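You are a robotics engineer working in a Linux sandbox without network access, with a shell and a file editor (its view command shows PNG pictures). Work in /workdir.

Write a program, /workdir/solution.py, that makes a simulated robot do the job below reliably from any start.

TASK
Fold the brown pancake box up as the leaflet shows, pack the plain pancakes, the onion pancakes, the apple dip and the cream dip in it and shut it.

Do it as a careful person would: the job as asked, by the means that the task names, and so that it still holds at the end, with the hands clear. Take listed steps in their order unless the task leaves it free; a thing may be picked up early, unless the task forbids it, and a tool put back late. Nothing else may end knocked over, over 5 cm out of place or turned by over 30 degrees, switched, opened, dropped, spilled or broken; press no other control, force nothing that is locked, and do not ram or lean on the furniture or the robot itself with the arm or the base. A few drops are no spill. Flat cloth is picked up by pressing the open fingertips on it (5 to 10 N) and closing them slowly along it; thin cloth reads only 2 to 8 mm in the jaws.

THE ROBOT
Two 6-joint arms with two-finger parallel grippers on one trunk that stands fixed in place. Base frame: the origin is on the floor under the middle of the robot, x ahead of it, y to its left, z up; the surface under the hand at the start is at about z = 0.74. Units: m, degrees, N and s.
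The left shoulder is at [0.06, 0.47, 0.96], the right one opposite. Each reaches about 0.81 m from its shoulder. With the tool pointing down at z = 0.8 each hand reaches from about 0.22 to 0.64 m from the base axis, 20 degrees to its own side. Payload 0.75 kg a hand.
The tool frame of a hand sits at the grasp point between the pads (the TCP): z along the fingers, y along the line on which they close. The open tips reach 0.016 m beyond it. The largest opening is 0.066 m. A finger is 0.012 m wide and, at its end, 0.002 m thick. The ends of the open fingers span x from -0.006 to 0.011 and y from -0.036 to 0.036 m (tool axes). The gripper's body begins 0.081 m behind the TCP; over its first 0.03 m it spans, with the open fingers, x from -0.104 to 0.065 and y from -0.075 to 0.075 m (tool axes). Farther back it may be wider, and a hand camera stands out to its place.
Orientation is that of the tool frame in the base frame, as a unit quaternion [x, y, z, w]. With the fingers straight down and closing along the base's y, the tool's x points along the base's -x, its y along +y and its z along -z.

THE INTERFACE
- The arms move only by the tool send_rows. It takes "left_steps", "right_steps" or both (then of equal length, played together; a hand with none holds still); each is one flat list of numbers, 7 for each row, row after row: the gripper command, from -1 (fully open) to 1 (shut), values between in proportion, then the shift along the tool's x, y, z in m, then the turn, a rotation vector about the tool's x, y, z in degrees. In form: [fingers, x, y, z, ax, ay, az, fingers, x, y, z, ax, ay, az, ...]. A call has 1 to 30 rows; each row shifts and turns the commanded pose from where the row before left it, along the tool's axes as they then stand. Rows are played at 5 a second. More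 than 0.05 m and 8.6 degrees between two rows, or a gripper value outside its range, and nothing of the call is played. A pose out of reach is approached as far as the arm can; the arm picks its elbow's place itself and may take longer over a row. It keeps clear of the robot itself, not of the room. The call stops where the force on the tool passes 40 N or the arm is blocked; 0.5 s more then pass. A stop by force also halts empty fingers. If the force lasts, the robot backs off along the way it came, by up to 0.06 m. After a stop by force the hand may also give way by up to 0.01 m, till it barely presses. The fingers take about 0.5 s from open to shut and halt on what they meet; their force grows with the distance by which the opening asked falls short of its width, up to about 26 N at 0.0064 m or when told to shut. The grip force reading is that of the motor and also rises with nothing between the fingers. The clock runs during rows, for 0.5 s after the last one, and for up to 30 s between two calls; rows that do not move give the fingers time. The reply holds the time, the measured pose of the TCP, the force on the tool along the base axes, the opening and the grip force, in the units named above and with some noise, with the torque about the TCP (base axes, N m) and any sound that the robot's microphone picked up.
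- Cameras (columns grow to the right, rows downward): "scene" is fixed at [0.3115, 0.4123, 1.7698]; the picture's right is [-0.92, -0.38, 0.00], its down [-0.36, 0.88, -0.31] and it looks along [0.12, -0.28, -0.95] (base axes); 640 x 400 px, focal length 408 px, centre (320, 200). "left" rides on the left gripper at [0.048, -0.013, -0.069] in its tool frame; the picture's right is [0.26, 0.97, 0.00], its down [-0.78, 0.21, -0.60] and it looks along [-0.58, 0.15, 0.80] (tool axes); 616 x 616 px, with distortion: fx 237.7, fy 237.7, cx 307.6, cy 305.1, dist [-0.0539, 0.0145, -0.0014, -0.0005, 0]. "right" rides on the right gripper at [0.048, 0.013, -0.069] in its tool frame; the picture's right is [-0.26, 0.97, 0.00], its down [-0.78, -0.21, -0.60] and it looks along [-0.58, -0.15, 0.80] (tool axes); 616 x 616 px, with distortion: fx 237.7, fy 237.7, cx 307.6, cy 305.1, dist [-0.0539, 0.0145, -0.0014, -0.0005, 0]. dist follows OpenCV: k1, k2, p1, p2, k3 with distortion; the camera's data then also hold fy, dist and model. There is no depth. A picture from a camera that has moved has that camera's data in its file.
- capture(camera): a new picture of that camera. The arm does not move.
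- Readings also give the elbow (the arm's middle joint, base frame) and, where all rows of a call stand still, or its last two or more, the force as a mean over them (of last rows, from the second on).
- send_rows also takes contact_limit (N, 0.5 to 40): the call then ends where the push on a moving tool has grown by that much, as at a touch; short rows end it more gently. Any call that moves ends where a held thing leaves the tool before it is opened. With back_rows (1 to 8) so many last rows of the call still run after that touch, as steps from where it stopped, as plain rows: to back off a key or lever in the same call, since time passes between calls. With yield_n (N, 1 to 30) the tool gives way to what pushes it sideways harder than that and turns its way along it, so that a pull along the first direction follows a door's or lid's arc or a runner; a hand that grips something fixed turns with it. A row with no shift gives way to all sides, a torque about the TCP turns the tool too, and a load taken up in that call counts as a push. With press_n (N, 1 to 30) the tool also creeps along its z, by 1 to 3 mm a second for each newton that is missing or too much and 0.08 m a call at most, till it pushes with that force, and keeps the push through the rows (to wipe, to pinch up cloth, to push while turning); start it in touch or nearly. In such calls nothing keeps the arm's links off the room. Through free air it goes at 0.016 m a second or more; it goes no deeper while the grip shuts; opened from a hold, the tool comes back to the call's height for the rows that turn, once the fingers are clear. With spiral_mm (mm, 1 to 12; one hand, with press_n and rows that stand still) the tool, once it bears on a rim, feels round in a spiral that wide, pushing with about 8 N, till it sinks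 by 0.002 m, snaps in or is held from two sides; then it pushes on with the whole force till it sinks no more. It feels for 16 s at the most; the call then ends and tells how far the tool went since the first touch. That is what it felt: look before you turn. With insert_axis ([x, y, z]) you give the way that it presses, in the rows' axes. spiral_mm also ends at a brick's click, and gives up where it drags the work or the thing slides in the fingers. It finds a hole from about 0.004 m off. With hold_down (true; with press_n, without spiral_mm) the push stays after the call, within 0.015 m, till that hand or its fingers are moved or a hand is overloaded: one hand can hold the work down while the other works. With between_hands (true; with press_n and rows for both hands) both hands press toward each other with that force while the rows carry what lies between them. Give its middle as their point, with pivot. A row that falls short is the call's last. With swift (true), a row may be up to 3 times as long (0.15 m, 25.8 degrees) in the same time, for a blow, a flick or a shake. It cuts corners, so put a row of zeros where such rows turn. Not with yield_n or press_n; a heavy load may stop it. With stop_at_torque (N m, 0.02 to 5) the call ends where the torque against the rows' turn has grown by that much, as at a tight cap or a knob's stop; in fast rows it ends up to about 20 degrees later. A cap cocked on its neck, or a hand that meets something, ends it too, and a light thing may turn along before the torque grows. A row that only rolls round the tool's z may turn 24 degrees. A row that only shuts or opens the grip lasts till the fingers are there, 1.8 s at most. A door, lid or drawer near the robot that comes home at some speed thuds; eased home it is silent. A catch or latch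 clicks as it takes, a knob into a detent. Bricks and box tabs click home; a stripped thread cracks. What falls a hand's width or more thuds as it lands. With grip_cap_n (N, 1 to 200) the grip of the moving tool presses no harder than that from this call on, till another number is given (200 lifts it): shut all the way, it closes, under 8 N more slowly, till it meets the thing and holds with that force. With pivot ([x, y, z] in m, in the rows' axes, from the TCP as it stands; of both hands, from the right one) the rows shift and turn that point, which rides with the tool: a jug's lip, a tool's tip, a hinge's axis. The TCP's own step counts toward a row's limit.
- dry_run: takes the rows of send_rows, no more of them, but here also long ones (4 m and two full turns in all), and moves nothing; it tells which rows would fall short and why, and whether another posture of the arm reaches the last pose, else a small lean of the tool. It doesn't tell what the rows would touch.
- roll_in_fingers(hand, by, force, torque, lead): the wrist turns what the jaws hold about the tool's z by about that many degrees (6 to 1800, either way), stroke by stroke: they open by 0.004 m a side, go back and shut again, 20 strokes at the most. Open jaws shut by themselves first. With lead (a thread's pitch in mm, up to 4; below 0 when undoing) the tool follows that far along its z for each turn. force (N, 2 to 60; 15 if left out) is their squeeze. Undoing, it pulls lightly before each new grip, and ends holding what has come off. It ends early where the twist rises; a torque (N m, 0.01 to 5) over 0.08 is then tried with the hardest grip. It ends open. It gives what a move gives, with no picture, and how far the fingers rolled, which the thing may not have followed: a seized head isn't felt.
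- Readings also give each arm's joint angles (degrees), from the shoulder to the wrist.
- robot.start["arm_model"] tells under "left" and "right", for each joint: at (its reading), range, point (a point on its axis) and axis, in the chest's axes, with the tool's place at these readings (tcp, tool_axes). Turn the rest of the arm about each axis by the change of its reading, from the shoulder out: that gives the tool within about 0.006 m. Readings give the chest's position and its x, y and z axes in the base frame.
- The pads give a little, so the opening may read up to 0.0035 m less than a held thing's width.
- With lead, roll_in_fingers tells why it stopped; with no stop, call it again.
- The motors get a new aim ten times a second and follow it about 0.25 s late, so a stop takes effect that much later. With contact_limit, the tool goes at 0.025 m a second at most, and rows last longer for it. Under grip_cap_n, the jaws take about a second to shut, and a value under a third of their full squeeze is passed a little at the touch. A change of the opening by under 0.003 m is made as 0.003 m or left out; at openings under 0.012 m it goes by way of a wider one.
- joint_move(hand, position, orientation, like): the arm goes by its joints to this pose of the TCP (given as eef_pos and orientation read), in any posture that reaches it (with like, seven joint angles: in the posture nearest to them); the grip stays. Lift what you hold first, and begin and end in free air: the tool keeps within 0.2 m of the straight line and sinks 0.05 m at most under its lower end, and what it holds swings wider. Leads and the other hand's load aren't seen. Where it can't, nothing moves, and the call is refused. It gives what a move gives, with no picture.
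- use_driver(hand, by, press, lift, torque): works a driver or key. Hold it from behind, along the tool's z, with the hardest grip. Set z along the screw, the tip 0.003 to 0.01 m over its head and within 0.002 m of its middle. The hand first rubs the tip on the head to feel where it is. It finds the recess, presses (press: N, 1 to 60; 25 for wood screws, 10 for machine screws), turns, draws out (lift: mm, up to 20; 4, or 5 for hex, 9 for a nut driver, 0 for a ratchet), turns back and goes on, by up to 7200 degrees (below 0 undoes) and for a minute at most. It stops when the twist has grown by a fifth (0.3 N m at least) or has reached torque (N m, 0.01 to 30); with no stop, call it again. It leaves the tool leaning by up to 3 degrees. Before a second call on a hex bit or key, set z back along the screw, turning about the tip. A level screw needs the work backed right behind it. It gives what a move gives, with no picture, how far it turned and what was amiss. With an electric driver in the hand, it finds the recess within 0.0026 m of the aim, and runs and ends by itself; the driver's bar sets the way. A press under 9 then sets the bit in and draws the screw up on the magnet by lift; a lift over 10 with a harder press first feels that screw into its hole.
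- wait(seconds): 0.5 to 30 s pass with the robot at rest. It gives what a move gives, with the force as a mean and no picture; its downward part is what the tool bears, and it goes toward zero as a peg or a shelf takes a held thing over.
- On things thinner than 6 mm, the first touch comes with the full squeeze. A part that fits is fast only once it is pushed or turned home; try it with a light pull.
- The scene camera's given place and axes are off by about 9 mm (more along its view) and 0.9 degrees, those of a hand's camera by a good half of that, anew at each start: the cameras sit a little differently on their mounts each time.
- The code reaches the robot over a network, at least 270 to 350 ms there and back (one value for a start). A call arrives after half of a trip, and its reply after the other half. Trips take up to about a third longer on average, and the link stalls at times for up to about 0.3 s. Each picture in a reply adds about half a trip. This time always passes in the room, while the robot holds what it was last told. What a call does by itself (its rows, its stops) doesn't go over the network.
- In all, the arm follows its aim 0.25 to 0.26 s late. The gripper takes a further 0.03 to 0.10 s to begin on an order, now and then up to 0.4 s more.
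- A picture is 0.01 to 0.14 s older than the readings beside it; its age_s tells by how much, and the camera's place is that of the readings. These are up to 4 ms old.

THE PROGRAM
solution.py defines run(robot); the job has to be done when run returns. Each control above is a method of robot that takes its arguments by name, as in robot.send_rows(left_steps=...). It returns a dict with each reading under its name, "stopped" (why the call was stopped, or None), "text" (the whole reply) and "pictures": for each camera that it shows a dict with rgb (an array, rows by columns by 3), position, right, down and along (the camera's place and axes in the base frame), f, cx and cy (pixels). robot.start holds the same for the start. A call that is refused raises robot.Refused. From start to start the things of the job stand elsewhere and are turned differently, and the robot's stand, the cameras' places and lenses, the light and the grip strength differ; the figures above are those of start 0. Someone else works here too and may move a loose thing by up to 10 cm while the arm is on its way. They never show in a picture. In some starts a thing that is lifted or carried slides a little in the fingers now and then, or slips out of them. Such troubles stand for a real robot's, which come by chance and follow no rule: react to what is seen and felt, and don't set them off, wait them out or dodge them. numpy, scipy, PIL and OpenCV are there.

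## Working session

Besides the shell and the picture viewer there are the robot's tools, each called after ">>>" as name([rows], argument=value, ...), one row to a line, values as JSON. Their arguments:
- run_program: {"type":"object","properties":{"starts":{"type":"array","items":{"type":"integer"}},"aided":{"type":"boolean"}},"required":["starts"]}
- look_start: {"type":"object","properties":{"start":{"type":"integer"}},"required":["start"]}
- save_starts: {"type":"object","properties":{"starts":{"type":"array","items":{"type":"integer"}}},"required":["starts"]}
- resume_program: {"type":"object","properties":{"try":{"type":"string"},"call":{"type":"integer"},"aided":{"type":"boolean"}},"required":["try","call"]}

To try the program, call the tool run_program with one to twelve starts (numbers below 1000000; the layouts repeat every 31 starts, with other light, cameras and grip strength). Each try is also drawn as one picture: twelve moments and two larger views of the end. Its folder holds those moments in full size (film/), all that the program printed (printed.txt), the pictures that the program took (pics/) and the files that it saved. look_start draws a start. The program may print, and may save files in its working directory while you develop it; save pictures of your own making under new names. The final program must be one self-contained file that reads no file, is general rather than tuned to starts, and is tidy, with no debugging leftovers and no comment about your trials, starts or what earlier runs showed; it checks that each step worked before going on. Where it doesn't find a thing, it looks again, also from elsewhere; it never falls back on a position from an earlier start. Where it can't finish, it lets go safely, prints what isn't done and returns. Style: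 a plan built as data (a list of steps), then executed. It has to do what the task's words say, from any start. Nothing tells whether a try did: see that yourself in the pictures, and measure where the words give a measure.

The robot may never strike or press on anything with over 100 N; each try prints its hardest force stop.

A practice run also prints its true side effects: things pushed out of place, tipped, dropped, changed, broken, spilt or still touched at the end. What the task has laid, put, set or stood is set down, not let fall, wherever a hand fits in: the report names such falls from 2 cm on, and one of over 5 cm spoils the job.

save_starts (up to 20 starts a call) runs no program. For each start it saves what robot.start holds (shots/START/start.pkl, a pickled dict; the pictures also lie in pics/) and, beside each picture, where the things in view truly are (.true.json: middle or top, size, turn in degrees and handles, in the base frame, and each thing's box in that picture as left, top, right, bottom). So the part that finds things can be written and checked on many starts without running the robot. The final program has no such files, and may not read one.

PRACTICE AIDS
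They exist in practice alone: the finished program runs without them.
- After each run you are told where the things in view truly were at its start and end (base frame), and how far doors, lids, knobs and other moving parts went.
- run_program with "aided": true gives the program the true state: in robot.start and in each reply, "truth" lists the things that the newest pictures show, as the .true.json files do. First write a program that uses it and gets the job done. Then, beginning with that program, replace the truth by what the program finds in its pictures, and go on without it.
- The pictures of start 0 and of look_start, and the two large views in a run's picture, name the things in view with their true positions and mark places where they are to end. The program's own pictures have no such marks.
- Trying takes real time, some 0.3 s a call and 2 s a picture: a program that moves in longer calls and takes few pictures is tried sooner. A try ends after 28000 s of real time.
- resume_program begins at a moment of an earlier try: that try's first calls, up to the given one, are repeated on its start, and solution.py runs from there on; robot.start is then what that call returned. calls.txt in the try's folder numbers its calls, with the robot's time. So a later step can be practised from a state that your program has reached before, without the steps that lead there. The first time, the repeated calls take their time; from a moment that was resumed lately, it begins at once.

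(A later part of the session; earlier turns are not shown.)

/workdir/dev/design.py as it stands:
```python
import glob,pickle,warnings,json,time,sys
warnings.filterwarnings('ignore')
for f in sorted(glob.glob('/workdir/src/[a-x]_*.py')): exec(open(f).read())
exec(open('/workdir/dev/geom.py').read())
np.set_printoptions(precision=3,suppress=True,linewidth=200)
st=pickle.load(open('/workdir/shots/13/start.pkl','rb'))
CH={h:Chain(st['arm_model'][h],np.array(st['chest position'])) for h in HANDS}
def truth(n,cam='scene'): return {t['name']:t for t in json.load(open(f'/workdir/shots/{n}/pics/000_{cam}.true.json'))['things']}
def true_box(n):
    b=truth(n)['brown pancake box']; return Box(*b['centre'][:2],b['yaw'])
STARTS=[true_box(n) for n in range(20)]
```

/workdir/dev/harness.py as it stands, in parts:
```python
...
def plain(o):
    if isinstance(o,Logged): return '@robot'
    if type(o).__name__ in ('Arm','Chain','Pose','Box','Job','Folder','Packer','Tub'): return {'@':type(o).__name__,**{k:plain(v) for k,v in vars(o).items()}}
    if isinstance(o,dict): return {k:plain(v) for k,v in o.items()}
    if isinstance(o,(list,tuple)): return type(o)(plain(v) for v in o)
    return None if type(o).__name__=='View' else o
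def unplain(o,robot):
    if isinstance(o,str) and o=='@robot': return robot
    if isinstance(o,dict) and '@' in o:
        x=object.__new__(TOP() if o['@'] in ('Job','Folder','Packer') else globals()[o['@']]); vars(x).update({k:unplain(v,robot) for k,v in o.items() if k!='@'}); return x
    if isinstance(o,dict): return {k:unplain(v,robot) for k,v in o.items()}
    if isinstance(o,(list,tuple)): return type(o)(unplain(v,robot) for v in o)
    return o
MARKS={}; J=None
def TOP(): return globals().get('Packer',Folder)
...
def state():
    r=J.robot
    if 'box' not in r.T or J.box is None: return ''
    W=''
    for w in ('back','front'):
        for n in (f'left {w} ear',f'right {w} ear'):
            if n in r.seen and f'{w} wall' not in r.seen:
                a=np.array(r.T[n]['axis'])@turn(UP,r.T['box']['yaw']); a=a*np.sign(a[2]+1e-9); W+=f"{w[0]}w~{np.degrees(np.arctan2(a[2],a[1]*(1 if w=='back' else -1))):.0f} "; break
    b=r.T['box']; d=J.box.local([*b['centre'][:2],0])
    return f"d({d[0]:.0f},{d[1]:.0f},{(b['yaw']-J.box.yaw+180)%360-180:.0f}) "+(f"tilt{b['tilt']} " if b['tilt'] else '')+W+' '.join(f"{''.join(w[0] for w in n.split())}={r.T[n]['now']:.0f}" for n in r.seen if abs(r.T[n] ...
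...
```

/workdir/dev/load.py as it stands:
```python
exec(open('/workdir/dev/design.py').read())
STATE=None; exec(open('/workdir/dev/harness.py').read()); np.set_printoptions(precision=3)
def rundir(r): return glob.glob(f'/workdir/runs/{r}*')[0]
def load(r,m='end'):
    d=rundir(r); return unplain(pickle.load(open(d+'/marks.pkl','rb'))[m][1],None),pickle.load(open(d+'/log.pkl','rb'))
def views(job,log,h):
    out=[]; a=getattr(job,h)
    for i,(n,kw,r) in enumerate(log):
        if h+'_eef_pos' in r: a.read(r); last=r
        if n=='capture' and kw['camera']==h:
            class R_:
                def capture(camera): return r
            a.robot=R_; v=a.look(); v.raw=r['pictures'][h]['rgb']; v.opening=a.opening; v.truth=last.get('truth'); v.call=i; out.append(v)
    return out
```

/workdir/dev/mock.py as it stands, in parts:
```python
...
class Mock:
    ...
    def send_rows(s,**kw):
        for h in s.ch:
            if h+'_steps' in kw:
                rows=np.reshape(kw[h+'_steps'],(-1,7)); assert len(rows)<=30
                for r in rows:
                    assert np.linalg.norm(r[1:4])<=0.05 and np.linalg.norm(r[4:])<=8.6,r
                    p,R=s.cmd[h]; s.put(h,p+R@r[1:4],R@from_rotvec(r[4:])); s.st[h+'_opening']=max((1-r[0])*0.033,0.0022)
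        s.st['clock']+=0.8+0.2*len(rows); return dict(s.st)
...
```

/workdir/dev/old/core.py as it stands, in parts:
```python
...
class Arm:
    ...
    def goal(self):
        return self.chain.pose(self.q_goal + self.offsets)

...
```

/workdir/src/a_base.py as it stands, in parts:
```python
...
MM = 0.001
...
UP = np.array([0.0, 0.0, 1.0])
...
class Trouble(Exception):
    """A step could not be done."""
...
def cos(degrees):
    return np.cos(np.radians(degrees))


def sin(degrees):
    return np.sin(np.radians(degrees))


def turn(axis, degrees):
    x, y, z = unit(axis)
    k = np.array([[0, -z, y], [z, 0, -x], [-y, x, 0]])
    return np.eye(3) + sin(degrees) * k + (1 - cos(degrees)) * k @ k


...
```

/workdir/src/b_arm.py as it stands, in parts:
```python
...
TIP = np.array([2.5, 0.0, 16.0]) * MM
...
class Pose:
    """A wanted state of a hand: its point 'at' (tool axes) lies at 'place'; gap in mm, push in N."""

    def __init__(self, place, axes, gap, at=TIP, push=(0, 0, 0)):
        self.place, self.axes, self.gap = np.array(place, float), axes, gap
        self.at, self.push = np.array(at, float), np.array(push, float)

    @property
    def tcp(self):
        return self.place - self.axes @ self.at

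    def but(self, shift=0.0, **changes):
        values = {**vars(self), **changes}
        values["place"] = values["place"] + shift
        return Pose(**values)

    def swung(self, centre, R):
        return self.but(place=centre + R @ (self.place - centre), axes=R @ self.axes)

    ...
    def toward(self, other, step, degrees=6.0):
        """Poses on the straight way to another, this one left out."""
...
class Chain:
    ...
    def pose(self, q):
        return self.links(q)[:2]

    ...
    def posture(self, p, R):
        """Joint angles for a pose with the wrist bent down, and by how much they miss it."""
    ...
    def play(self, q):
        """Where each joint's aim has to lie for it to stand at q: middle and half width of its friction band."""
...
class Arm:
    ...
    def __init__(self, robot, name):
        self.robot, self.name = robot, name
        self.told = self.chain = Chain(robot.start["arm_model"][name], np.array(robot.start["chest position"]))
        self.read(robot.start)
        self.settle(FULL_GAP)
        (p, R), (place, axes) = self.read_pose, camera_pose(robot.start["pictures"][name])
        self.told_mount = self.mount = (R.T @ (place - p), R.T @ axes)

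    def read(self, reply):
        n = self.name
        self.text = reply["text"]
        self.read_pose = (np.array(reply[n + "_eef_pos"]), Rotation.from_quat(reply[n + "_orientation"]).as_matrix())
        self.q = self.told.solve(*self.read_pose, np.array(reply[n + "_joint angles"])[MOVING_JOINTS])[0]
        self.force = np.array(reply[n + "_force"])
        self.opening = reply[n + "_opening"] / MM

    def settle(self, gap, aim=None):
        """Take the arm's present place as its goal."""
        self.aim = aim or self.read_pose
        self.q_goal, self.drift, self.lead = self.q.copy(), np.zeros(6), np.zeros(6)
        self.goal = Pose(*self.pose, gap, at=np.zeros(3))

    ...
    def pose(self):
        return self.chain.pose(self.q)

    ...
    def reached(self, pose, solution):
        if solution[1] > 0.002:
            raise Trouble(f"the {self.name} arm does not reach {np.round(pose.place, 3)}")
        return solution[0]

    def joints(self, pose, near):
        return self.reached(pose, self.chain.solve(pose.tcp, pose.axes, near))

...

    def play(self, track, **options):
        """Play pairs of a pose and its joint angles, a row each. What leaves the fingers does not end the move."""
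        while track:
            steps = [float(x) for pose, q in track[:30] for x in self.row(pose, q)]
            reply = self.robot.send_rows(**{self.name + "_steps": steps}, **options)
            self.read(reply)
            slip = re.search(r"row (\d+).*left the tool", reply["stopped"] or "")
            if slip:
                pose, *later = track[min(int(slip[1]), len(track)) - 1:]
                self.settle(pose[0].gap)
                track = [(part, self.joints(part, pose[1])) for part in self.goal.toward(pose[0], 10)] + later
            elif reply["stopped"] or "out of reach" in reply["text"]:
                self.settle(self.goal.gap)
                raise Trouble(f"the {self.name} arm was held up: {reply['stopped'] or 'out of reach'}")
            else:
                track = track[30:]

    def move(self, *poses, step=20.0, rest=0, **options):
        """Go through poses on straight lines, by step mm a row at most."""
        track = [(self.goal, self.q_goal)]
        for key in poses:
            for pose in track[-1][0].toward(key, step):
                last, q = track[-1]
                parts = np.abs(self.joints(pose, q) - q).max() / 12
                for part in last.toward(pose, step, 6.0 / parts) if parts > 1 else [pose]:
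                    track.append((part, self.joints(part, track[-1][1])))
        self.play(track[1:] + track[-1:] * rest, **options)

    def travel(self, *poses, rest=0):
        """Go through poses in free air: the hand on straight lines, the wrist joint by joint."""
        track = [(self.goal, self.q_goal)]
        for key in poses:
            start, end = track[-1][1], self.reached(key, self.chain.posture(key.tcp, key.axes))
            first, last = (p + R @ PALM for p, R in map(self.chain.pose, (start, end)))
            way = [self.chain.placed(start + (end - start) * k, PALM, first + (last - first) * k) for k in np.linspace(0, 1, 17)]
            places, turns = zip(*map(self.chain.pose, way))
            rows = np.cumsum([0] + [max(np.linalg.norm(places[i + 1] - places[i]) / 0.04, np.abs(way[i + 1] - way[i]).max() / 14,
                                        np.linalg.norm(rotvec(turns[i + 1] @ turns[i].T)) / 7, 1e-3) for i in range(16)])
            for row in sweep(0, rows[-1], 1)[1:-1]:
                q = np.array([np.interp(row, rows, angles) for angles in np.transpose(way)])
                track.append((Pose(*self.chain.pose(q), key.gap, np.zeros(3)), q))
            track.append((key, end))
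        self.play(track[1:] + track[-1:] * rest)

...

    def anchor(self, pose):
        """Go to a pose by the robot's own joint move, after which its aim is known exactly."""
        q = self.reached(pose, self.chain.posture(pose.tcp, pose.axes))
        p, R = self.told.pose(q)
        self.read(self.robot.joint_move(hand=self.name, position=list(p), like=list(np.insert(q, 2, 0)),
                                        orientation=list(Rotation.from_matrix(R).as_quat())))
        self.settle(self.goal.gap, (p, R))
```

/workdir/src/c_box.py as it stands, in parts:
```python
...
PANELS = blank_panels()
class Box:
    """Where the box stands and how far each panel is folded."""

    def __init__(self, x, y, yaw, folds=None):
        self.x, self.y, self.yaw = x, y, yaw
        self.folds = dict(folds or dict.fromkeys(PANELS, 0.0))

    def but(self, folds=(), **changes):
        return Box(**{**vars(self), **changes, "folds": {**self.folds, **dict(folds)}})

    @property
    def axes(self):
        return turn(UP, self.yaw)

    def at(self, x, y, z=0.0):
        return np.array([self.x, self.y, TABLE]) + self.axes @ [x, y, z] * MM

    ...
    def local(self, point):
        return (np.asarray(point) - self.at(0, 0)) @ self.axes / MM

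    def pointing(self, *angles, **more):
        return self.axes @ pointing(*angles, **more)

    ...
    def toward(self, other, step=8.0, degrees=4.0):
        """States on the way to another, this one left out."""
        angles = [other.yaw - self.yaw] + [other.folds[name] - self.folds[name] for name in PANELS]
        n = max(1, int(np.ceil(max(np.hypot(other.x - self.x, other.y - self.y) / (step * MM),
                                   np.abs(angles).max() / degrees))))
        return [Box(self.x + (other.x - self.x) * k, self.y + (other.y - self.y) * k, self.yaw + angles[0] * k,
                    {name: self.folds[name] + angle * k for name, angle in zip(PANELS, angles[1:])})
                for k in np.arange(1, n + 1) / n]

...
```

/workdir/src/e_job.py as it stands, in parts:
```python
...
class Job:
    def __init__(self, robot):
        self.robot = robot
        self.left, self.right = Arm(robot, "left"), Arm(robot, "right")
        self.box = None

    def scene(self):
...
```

View /tmp/m.png

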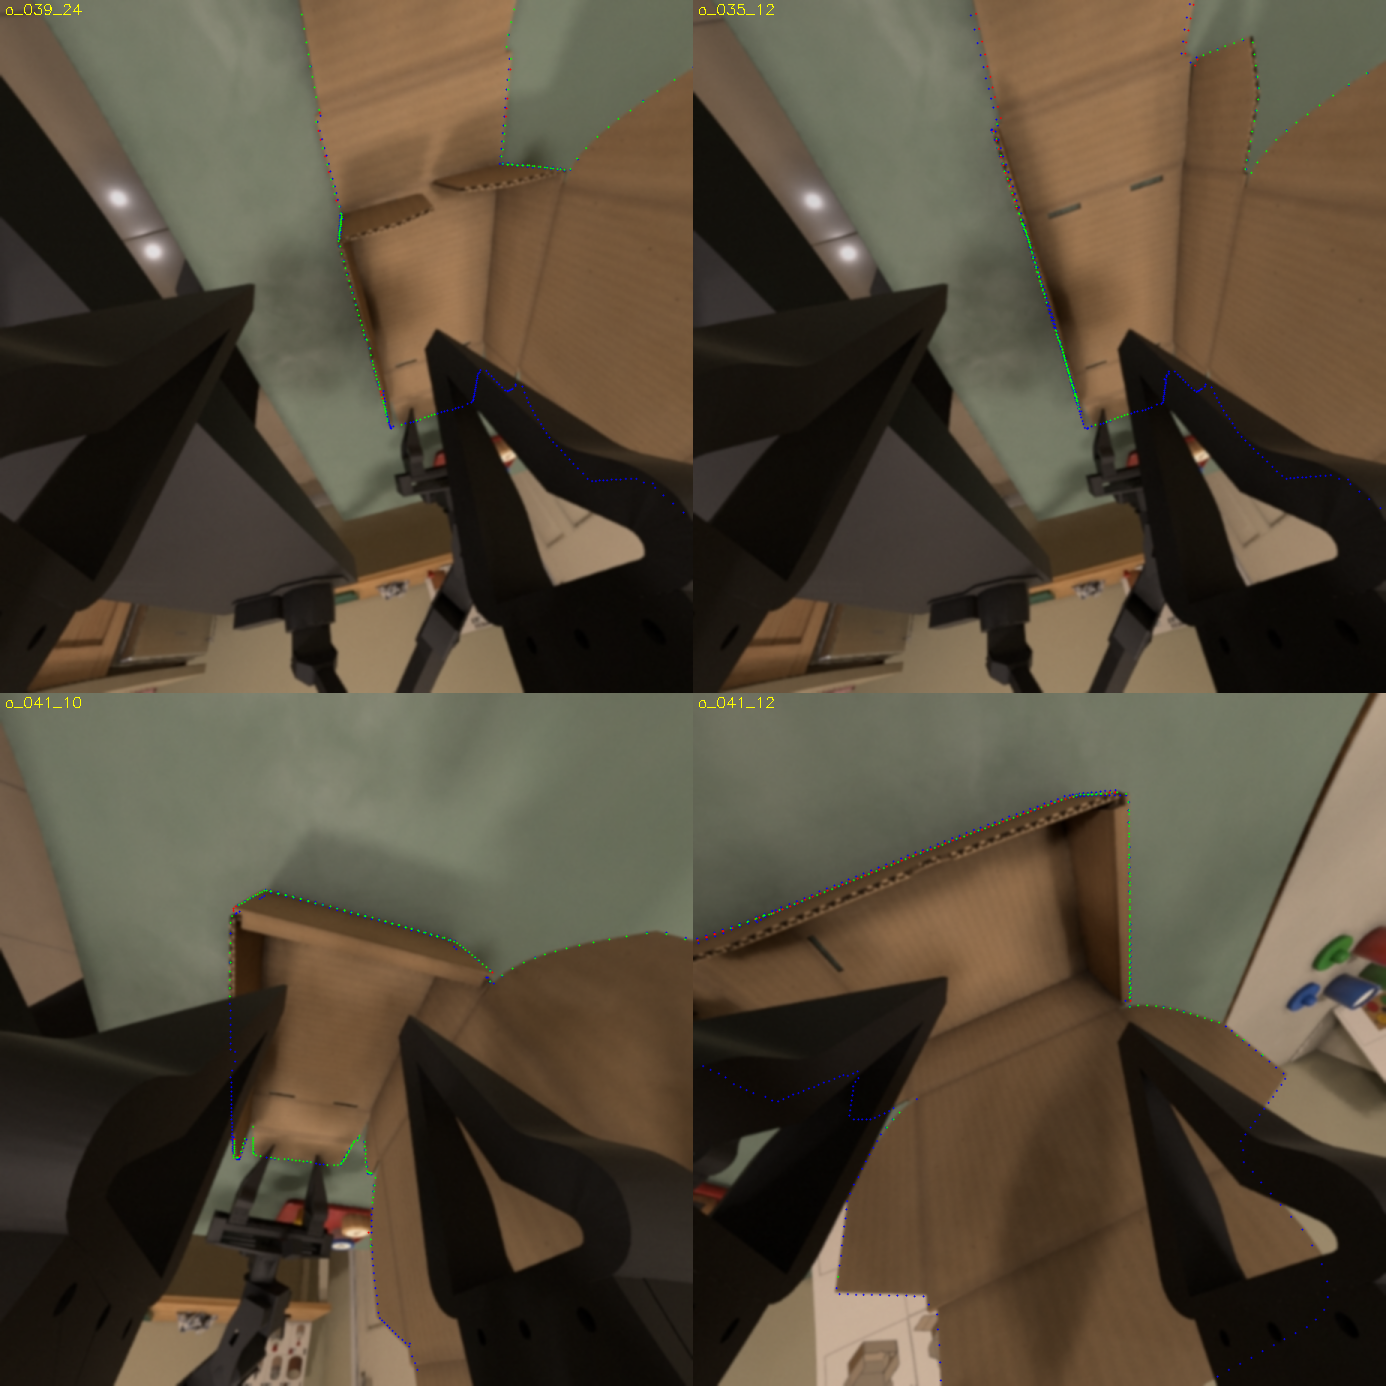

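```bash
cd /workdir; python3 - <<'E'
s=open('src/b_arm.py').read()
s=s.replace('''    """A wanted state of a hand: its point 'at' (tool axes) lies at 'place'; gap in mm, push in N."""

    def __init__(self, place, axes, gap, at=TIP, push=(0, 0, 0)):
        self.place, self.axes, self.gap = np.array(place, float), axes, gap
        self.at, self.push = np.array(at, float), np.array(push, float)
''','''    """A wanted state of a hand: its point 'at' (tool axes) lies at 'place'; gap in mm, push in N.
    Mirrored axes give the mirror image of a pose, in which the fingers change places."""

    def __init__(self, place, axes, gap, at=TIP, push=(0, 0, 0)):
        swap = np.array([1, np.sign(np.linalg.det(axes)), 1])
        self.place, self.axes, self.gap = np.array(place, float), axes * swap, gap
        self.at, self.push = at * swap, np.array(push, float)
''')
s=s.replace('''        self.robot, self.name = robot, name
''','''        self.robot, self.name = robot, name
        self.partner, self.unsure, self.clicks = None, False, 0
''')
s=s.replace('''        self.text = reply["text"]
''','')
old=s[s.index('    def play(self, track, **options):'):s.index('    def move(self, *poses')]
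new='''    def play(self, track, **options):
        """Play pairs of a pose and its joint angles, a row each. What leaves the fingers does not end the move."""
        while track:
            steps = [float(x) for pose, q in track[:30] for x in self.row(pose, q)]
            reply = self.robot.send_rows(**{self.name + "_steps": steps}, **options)
            self.read(reply)
            self.clicks += sum(line.count("click") for line in reply["text"].splitlines() if line.startswith("heard"))
            why = reply["stopped"] or ("out of reach" in reply["text"] and "out of reach")
            if not why:
                self.partner.read(reply)
                track = track[30:]
                continue
            row = re.search(r"row (\\d+)", why)
            (pose, q), *later = track[min(int(row[1]) if row else 30, len(track)) - 1:]
            self.halted(pose.gap)
            if reply["stopped"]:
                self.partner.resume()
            if "left the tool" not in why:
                raise Trouble(f"the {self.name} arm was held up: {why}")
            track = [(part, self.joints(part, q)) for part in self.goal.toward(pose, 10)] + later

    def halted(self, gap):
        """A stop has put the aim where the hand then stood; it has sagged from there since."""
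        sag, band = self.told.play(self.q)
        self.settle(gap, self.told.pose(self.q + sag - np.clip(sag, -band, band)))
        self.unsure = True

    def resume(self):
        """The other hand's stop has put this one's aim where it stands: press again if it did."""
        self.aim, self.drift = self.read_pose, np.zeros(6)
        if self.goal.push.any():
            self.play([(self.goal, self.q_goal)] * 2)

'''
s=s.replace(old,new)
s=s.replace('''        """Go through poses in free air: the hand on straight lines, the wrist joint by joint."""
''','''        """Go through poses in free air: the hand on straight lines, the wrist joint by joint."""
        if self.unsure:
            self.anchor(self.goal, self.q_goal)
''')
s=s.replace('''    def anchor(self, pose):
        """Go to a pose by the robot's own joint move, after which its aim is known exactly."""
        q = self.reached(pose, self.chain.posture(pose.tcp, pose.axes))
''','''    def anchor(self, pose, q=None):
        """Go to a pose by the robot's own joint move, after which its aim is known exactly."""
        q = self.reached(pose, self.chain.posture(pose.tcp, pose.axes)) if q is None else q
''')
s=s.replace('''        self.settle(self.goal.gap, (p, R))
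''','''        self.settle(self.goal.gap, (p, R))
        self.unsure = False
''')
open('src/b_arm.py','w').write(s)

s=open('src/c_box.py').read()
s=s.replace('''    """Where the box stands and how far each panel is folded."""

    def __init__(self, x, y, yaw, folds=None):
        self.x, self.y, self.yaw = x, y, yaw
''','''    """Where the box stands and how far each panel is folded. With mirror -1 its right end is called the left one."""

    def __init__(self, x, y, yaw, folds=None, mirror=1):
        self.x, self.y, self.yaw, self.mirror = x, y, yaw, mirror
''')
s=s.replace('''    @property
    def axes(self):
        return turn(UP, self.yaw)
''','''    def mirrored(self):
        other = {"left": "right", "right": "left"}
        folds = {" ".join(other.get(word, word) for word in name.split()): fold for name, fold in self.folds.items()}
        return self.but(folds, mirror=-self.mirror)

    @property
    def axes(self):
        return turn(UP, self.yaw) * [self.mirror, 1, 1]
''')
s=s.replace('''{name: self.folds[name] + angle * k for name, angle in zip(PANELS, angles[1:])})''','''{name: self.folds[name] + angle * k for name, angle in zip(PANELS, angles[1:])}, self.mirror)''')
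open('src/c_box.py','w').write(s)

s=open('src/e_job.py').read()
s=s.replace('''        self.box = None
''','''        self.left.partner, self.right.partner = self.right, self.left
        self.box = None
''')
open('src/e_job.py','w').write(s)

s=open('dev/harness.py').read()
s=s.replace("""return {'@':type(o).__name__,**{k:plain(v) for k,v in vars(o).items()}}""","""return {'@':type(o).__name__,**{k:plain(v) for k,v in vars(o).items() if k!='partner'}}""")
s=s.replace("""for k,v in o.items() if k!='@'}); return x""","""for k,v in o.items() if k!='@'})
        if o['@']=='Box': vars(x).setdefault('mirror',1)
        if o['@']=='Arm': vars(x).setdefault('unsure',True); vars(x).setdefault('clicks',0)
        if isinstance(x,Job): x.left.partner,x.right.partner=x.right,x.left
        return x""")
s=s.replace("""d=J.box.local([*b['centre'][:2],0])""","""d=(np.array([*b['centre'][:2],0])-J.box.at(0,0))@turn(UP,-82)/MM""")
open('dev/harness.py','w').write(s)
E
python3 - <<'E'
exec(open('/workdir/dev/load.py').read())
job,log=load('040')
a=job.left
for i,(n,kw,r) in enumerate(log):
    if r.get('stopped'):
        a.read(r); sag,band=a.told.play(a.q); p0=a.told.pose(a.q)[0]
        print(sag,band,(a.told.pose(a.q+sag)[0]-p0)@turn(UP,-82)*1e3,(a.told.pose(a.q+sag-np.clip(sag,-band,band))[0]-p0)@turn(UP,-82)*1e3)
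ch=CH['right']
for dip in (90,80,70,60,55,50,45,40,35,30,20):
    for z in (0.752,0.81):
        best=0
        for D in np.arange(0.5,0.85,0.005):
            P=Pose([0.06+D*cos(45),-0.47+D*sin(45),z],pointing(45,dip,90),0); q,m=ch.posture(P.tcp,P.axes)
            if m<0.001 and q[2]>22 and q[1]<67: best=D; qq=q
        print(dip,z,round(best,3),qq.round(0),end=' | ')
    print()
E
```

```text
[ 0.    -0.838 -0.25  -0.069  0.031  0.   ] [0.147 0.565 0.28  0.14  0.19  0.13 ] [2.486 3.623 5.69 ] [0.498 0.669 1.578]
[ 0.    -0.826 -0.26  -0.071  0.028  0.   ] [0.147 0.557 0.28  0.14  0.19  0.13 ] [2.367 3.625 5.692] [0.455 0.642 1.555]Traceback (most recent call last):
  File "<stdin>", line 15, in <module>
NameError: name 'qq' is not defined. Did you mean: 'q'?
```

```bash
cd /workdir; ls; wc -l src/*.py; cat mk.py
```

```text
__pycache__
dev
ex
mk.py
pics
runs
shots
solution.py
src
start0
   79 src/a_base.py
  268 src/b_arm.py
  109 src/c_box.py
  168 src/d_see.py
   52 src/e_job.py
  200 src/f_fold.py
  876 total
#!/usr/bin/env python3
# mk.py exp.py [run mark]
import sys,glob,pickle,base64,zlib,py_compile
src=''.join(open(f).read() for f in sorted(glob.glob('/workdir/src/[a-y]_*.py')))
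state=None
if len(sys.argv)>2:
    d=glob.glob(f'/workdir/runs/{sys.argv[2]}*')[0]; m=pickle.load(open(d+'/marks.pkl','rb'))[sys.argv[3]]
    state=base64.b64encode(zlib.compress(pickle.dumps(m))).decode(); print('resume',d.split('/')[-1],'call',m[0])
open('/workdir/solution.py','w').write(src+f'STATE={state!r}\n'+open('/workdir/dev/harness.py').read()+open(sys.argv[1]).read())
py_compile.compile('/workdir/solution.py',doraise=True)
```

```bash
cd /workdir; cat src/a_base.py src/b_arm.py
```

```text
import copy
import re

import cv2
import numpy as np
from scipy.ndimage import map_coordinates
from scipy.optimize import least_squares
from scipy.spatial.transform import Rotation

MM = 0.001
TABLE = 0.740
UP = np.array([0.0, 0.0, 1.0])
HANDS = ("left", "right")


class Trouble(Exception):
    """A step could not be done."""


# ---------------------------------------------------------------- geometry

def unit(v):
    v = np.asarray(v, float)
    return v / np.linalg.norm(v)


def cos(degrees):
    return np.cos(np.radians(degrees))


def sin(degrees):
    return np.sin(np.radians(degrees))


def turn(axis, degrees):
    x, y, z = unit(axis)
    k = np.array([[0, -z, y], [z, 0, -x], [-y, x, 0]])
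    return np.eye(3) + sin(degrees) * k + (1 - cos(degrees)) * k @ k


def rotvec(R):
    return Rotation.from_matrix(R).as_rotvec(degrees=True)


def from_rotvec(v):
    return Rotation.from_rotvec(v, degrees=True).as_matrix()


def orthonormal(M):
    u, _, v = np.linalg.svd(M)
    return u @ v


def frame(z, y):
    """Tool axes with the fingers along z, closing as nearly as possible along y."""
    z = unit(z)
    y = unit(np.asarray(y, float) - z * np.dot(y, z))
    return np.column_stack([np.cross(y, z), y, z])


def heading(azimuth, dip=0.0):
    return np.array([cos(azimuth) * cos(dip), sin(azimuth) * cos(dip), -sin(dip)])


def pointing(azimuth, dip, roll=0.0, lean=0.0):
    """Tool axes for fingers pointing this way. Unrolled, they close in the upright plane, the +y finger on top;
    lean swings them about the line on which they close."""
    return frame(heading(azimuth, dip), heading(azimuth, dip - 90)) @ turn([0, 1, 0], lean) @ turn(UP, roll)


def sweep(first, last, step):
    """Values from first to last, both included, no more than step apart."""
    return np.linspace(first, last, int(np.ceil(abs(last - first) / step)) + 1)


def ramp(x, xs, ys):
    return float(np.interp(x, xs, ys))


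# ---------------------------------------------------------------- the arms

MOVING_JOINTS = [0, 1, 3, 4, 5, 6]
JOINT_GIVE = np.array([0.7, 0.21, 0.15, 1.0, 0.35, 0.8])  # degrees per N m
FULL_GAP = 66.0
TIP = np.array([2.5, 0.0, 16.0]) * MM
PALM = np.array([0.0, 0.0, -50.0]) * MM


def fingertip(side, gap):
    """The end of the +y (1) or -y (-1) finger's pad, in tool axes."""
    return TIP + [0, side * gap / 2 * MM, 0]


class Pose:
    """A wanted state of a hand: its point 'at' (tool axes) lies at 'place'; gap in mm, push in N.
    Mirrored axes give the mirror image of a pose, in which the fingers change places."""

    def __init__(self, place, axes, gap, at=TIP, push=(0, 0, 0)):
        swap = np.array([1, np.sign(np.linalg.det(axes)), 1])
        self.place, self.axes, self.gap = np.array(place, float), axes * swap, gap
        self.at, self.push = at * swap, np.array(push, float)

    @property
    def tcp(self):
        return self.place - self.axes @ self.at

    def but(self, shift=0.0, **changes):
        values = {**vars(self), **changes}
        values["place"] = values["place"] + shift
        return Pose(**values)

    def swung(self, centre, R):
        return self.but(place=centre + R @ (self.place - centre), axes=R @ self.axes)

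    def backed(self, mm):
        return self.but(shift=-self.axes[:, 2] * mm * MM, push=(0, 0, 0))

    def toward(self, other, step, degrees=6.0):
        """Poses on the straight way to another, this one left out."""
        start = self.tcp + self.axes @ other.at
        swing = rotvec(other.axes @ self.axes.T)
        n = max(1, int(np.ceil(max(np.linalg.norm(other.place - start) / (step * MM), np.linalg.norm(swing) / degrees,
                                   np.linalg.norm(other.push - self.push) / 5) - 1e-6)))
        return [Pose(start + (other.place - start) * k, from_rotvec(swing * k) @ self.axes,
                     self.gap + (other.gap - self.gap) * k, other.at, self.push + (other.push - self.push) * k)
                for k in np.arange(1, n + 1) / n]


class Chain:
    """Kinematics of one arm."""

    def __init__(self, model, chest):
        self.at = np.array(model["at"])[MOVING_JOINTS]
        self.points = np.array(model["point"])[MOVING_JOINTS] + chest
        self.axes = np.array([unit(a) for a in np.array(model["axis"])[MOVING_JOINTS]])
        self.limits = np.array(model["range"])[MOVING_JOINTS]
        self.tcp = np.array(model["tcp"]) + chest
        self.tool = orthonormal(np.array(model["tool_axes"]).T)

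    def corrected(self, offsets, shift):
        """The same arm with its joints truly so many degrees beyond their readings and its foot shifted."""
        other = copy.copy(self)
        other.at, other.points, other.tcp = self.at - offsets, self.points + shift, self.tcp + shift
        return other

    def links(self, q):
        """The TCP's place and axes, and each joint's place and axis."""
        R, t = np.eye(3), np.zeros(3)
        points, axes = np.zeros((6, 3)), np.zeros((6, 3))
        for i in range(6):
            points[i], axes[i] = R @ self.points[i] + t, R @ self.axes[i]
            R = R @ turn(self.axes[i], q[i] - self.at[i])
            t = points[i] - R @ self.points[i]
        return R @ self.tcp + t, R @ self.tool, points, axes

    def pose(self, q):
        return self.links(q)[:2]

    def solve(self, p, R, q):
        """Joint angles for a pose, starting from q, and by how much they miss it."""
        q = np.array(q, float)
        for _ in range(40):
            here, axes_now, points, axes = self.links(q)
            miss = np.r_[p - here, 0.2 * np.radians(rotvec(R @ axes_now.T))]
            if np.linalg.norm(miss) < 1e-5:
                break
            J = np.hstack([np.cross(axes, here - points), 0.2 * axes]).T
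            step = np.degrees(np.linalg.solve(J.T @ J + 1e-6 * np.eye(6), J.T @ miss))
            q = np.clip(q + step * min(1, 20 / np.abs(step).max()), *self.limits.T)
        return q, np.linalg.norm(miss)

    def placed(self, q, at, place):
        """These joint angles, with shoulder and elbow changed so that a point of the hand comes to a place."""
        q = np.array(q, float)
        for _ in range(30):
            p, R, points, axes = self.links(q)
            J = np.cross(axes[:3], p + R @ at - points[:3]).T
            step = np.degrees(np.linalg.solve(J.T @ J + 1e-5 * np.eye(3), J.T @ (place - p - R @ at)))
            if np.abs(step).max() < 0.02:
                break
            q[:3] = np.clip(q[:3] + step * min(1, 25 / np.abs(step).max()), *self.limits[:3].T)
        return q

    def posture(self, p, R):
        """Joint angles for a pose with the wrist bent down, and by how much they miss it."""
        wrist = self.tool.T @ (self.points[4] - self.tcp)
        q = self.placed([0, 10, 90, 0, 0, 0], wrist, p + R @ wrist)
        _, flat, _, axes = self.links(q)
        basis = orthonormal(np.column_stack([axes[3], axes[4], np.cross(axes[3], axes[4])]))
        a, b, c = Rotation.from_matrix(basis.T @ R @ flat.T @ basis).as_euler("XYX", degrees=True)
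        q[3:] = (np.array([a, b, c * np.sign(axes[5] @ axes[3])]) + 180) % 360 - 180
        return self.solve(p, R, np.clip(q, *self.limits.T))

    def give(self, q, force):
        """By how much the joints' aims have to lead for the fingertips to push with this force."""
        p, R, points, axes = self.links(q)
        return (np.cross(p + R @ TIP - points, force) * axes).sum(1) * JOINT_GIVE

    def play(self, q):
        """Where each joint's aim has to lie for it to stand at q: middle and half width of its friction band."""
        p, R, points, axes = self.links(q)
        load = np.zeros(6)
        masses = [(6, p + R @ [-0.01, 0, -0.11], 0.9), (4, points[3], 0.7), (2, (points[1] + 2 * points[2]) / 3, 0.8)]
        for n, place, kg in masses:
            load[:n] += (np.cross(place - points[:n], -9.81 * kg * UP) * axes[:n]).sum(1)
        sag = np.array([0, -0.166, 0.109, 0, 0.024, 0]) + np.array([0, -0.119, -0.152, -0.436, -0.182, 0]) * load
        band = np.array([0.147, 0.141, 0.28, 0.14, 0.19, 0.13]) + np.array([0, 0.075, 0, 0, 0, 0]) * np.abs(load)
        return sag, band


class Arm:
    """One arm: moves through wanted true poses, allowing for joint offsets, sag and friction."""

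    def __init__(self, robot, name):
        self.robot, self.name = robot, name
        self.partner, self.unsure, self.clicks = None, False, 0
        self.told = self.chain = Chain(robot.start["arm_model"][name], np.array(robot.start["chest position"]))
        self.read(robot.start)
        self.settle(FULL_GAP)
        (p, R), (place, axes) = self.read_pose, camera_pose(robot.start["pictures"][name])
        self.told_mount = self.mount = (R.T @ (place - p), R.T @ axes)

    def read(self, reply):
        n = self.name
        self.read_pose = (np.array(reply[n + "_eef_pos"]), Rotation.from_quat(reply[n + "_orientation"]).as_matrix())
        self.q = self.told.solve(*self.read_pose, np.array(reply[n + "_joint angles"])[MOVING_JOINTS])[0]
        self.force = np.array(reply[n + "_force"])
        self.opening = reply[n + "_opening"] / MM

    def settle(self, gap, aim=None):
        """Take the arm's present place as its goal."""
        self.aim = aim or self.read_pose
        self.q_goal, self.drift, self.lead = self.q.copy(), np.zeros(6), np.zeros(6)
        self.goal = Pose(*self.pose, gap, at=np.zeros(3))

    @property
    def pose(self):
        return self.chain.pose(self.q)

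    def point(self, at=TIP):
        p, R = self.pose
        return p + R @ at

    @property
    def miss(self):
        """From the goal to where the hand has got to."""
        return self.point(self.goal.at) - self.goal.place

    def look(self):
        picture = self.robot.capture(camera=self.name)["pictures"][self.name]
        place, axes = camera_pose(picture)
        R = axes @ self.told_mount[1].T
        view = View(picture, self.told.solve(place - R @ self.told_mount[0], R, self.q)[0])
        return view.carried(self.chain, self.mount)

    def reached(self, pose, solution):
        if solution[1] > 0.002:
            raise Trouble(f"the {self.name} arm does not reach {np.round(pose.place, 3)}")
        return solution[0]

    def joints(self, pose, near):
        return self.reached(pose, self.chain.solve(pose.tcp, pose.axes, near))

    def row(self, pose, q):
        lead = self.told.give(q, pose.push)
        self.drift = np.clip(self.drift + (q + lead - self.q_goal - self.lead) / 0.12, -1, 1)
        sag, band = self.told.play(q)
        p, R = self.told.pose(q + lead + sag + band * self.drift)
        old_p, old_R = self.aim
        self.aim, self.q_goal, self.lead, self.goal = (p, R), q, lead, pose
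        return [np.clip(1 - 2 * pose.gap / FULL_GAP, -1, 1), *(old_R.T @ (p - old_p)), *rotvec(old_R.T @ R)]

    def play(self, track, **options):
        """Play pairs of a pose and its joint angles, a row each. What leaves the fingers does not end the move."""
        while track:
            steps = [float(x) for pose, q in track[:30] for x in self.row(pose, q)]
            reply = self.robot.send_rows(**{self.name + "_steps": steps}, **options)
            self.read(reply)
            self.clicks += sum(line.count("click") for line in reply["text"].splitlines() if line.startswith("heard"))
            why = reply["stopped"] or ("out of reach" in reply["text"] and "out of reach")
            if not why:
                self.partner.read(reply)
                track = track[30:]
                continue
            row = re.search(r"row (\d+)", why)
            (pose, q), *later = track[min(int(row[1]) if row else 30, len(track)) - 1:]
            self.halted(pose.gap)
            if reply["stopped"]:
                self.partner.resume()
            if "left the tool" not in why:
                raise Trouble(f"the {self.name} arm was held up: {why}")
            track = [(part, self.joints(part, q)) for part in self.goal.toward(pose, 10)] + later

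    def halted(self, gap):
        """A stop has put the aim where the hand then stood; it has sagged from there since."""
        sag, band = self.told.play(self.q)
        self.settle(gap, self.told.pose(self.q + sag - np.clip(sag, -band, band)))
        self.unsure = True

    def resume(self):
        """The other hand's stop has put this one's aim where it stands: press again if it did."""
        self.aim, self.drift = self.read_pose, np.zeros(6)
        if self.goal.push.any():
            self.play([(self.goal, self.q_goal)] * 2)

    def move(self, *poses, step=20.0, rest=0, **options):
        """Go through poses on straight lines, by step mm a row at most."""
        track = [(self.goal, self.q_goal)]
        for key in poses:
            for pose in track[-1][0].toward(key, step):
                last, q = track[-1]
                parts = np.abs(self.joints(pose, q) - q).max() / 12
                for part in last.toward(pose, step, 6.0 / parts) if parts > 1 else [pose]:
                    track.append((part, self.joints(part, track[-1][1])))
        self.play(track[1:] + track[-1:] * rest, **options)

    def travel(self, *poses, rest=0):
        """Go through poses in free air: the hand on straight lines, the wrist joint by joint."""
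        if self.unsure:
            self.anchor(self.goal, self.q_goal)
        track = [(self.goal, self.q_goal)]
        for key in poses:
            start, end = track[-1][1], self.reached(key, self.chain.posture(key.tcp, key.axes))
            first, last = (p + R @ PALM for p, R in map(self.chain.pose, (start, end)))
            way = [self.chain.placed(start + (end - start) * k, PALM, first + (last - first) * k) for k in np.linspace(0, 1, 17)]
            places, turns = zip(*map(self.chain.pose, way))
            rows = np.cumsum([0] + [max(np.linalg.norm(places[i + 1] - places[i]) / 0.04, np.abs(way[i + 1] - way[i]).max() / 14,
                                        np.linalg.norm(rotvec(turns[i + 1] @ turns[i].T)) / 7, 1e-3) for i in range(16)])
            for row in sweep(0, rows[-1], 1)[1:-1]:
                q = np.array([np.interp(row, rows, angles) for angles in np.transpose(way)])
                track.append((Pose(*self.chain.pose(q), key.gap, np.zeros(3)), q))
            track.append((key, end))
        self.play(track[1:] + track[-1:] * rest)

    def grip(self, gap, rows=3, cap=200):
        self.play([(self.goal.but(gap=gap), self.q_goal)] * rows, grip_cap_n=cap)

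    def anchor(self, pose, q=None):
        """Go to a pose by the robot's own joint move, after which its aim is known exactly."""
        q = self.reached(pose, self.chain.posture(pose.tcp, pose.axes)) if q is None else q
        p, R = self.told.pose(q)
        self.read(self.robot.joint_move(hand=self.name, position=list(p), like=list(np.insert(q, 2, 0)),
                                        orientation=list(Rotation.from_matrix(R).as_quat())))
        self.settle(self.goal.gap, (p, R))
        self.unsure = False
```

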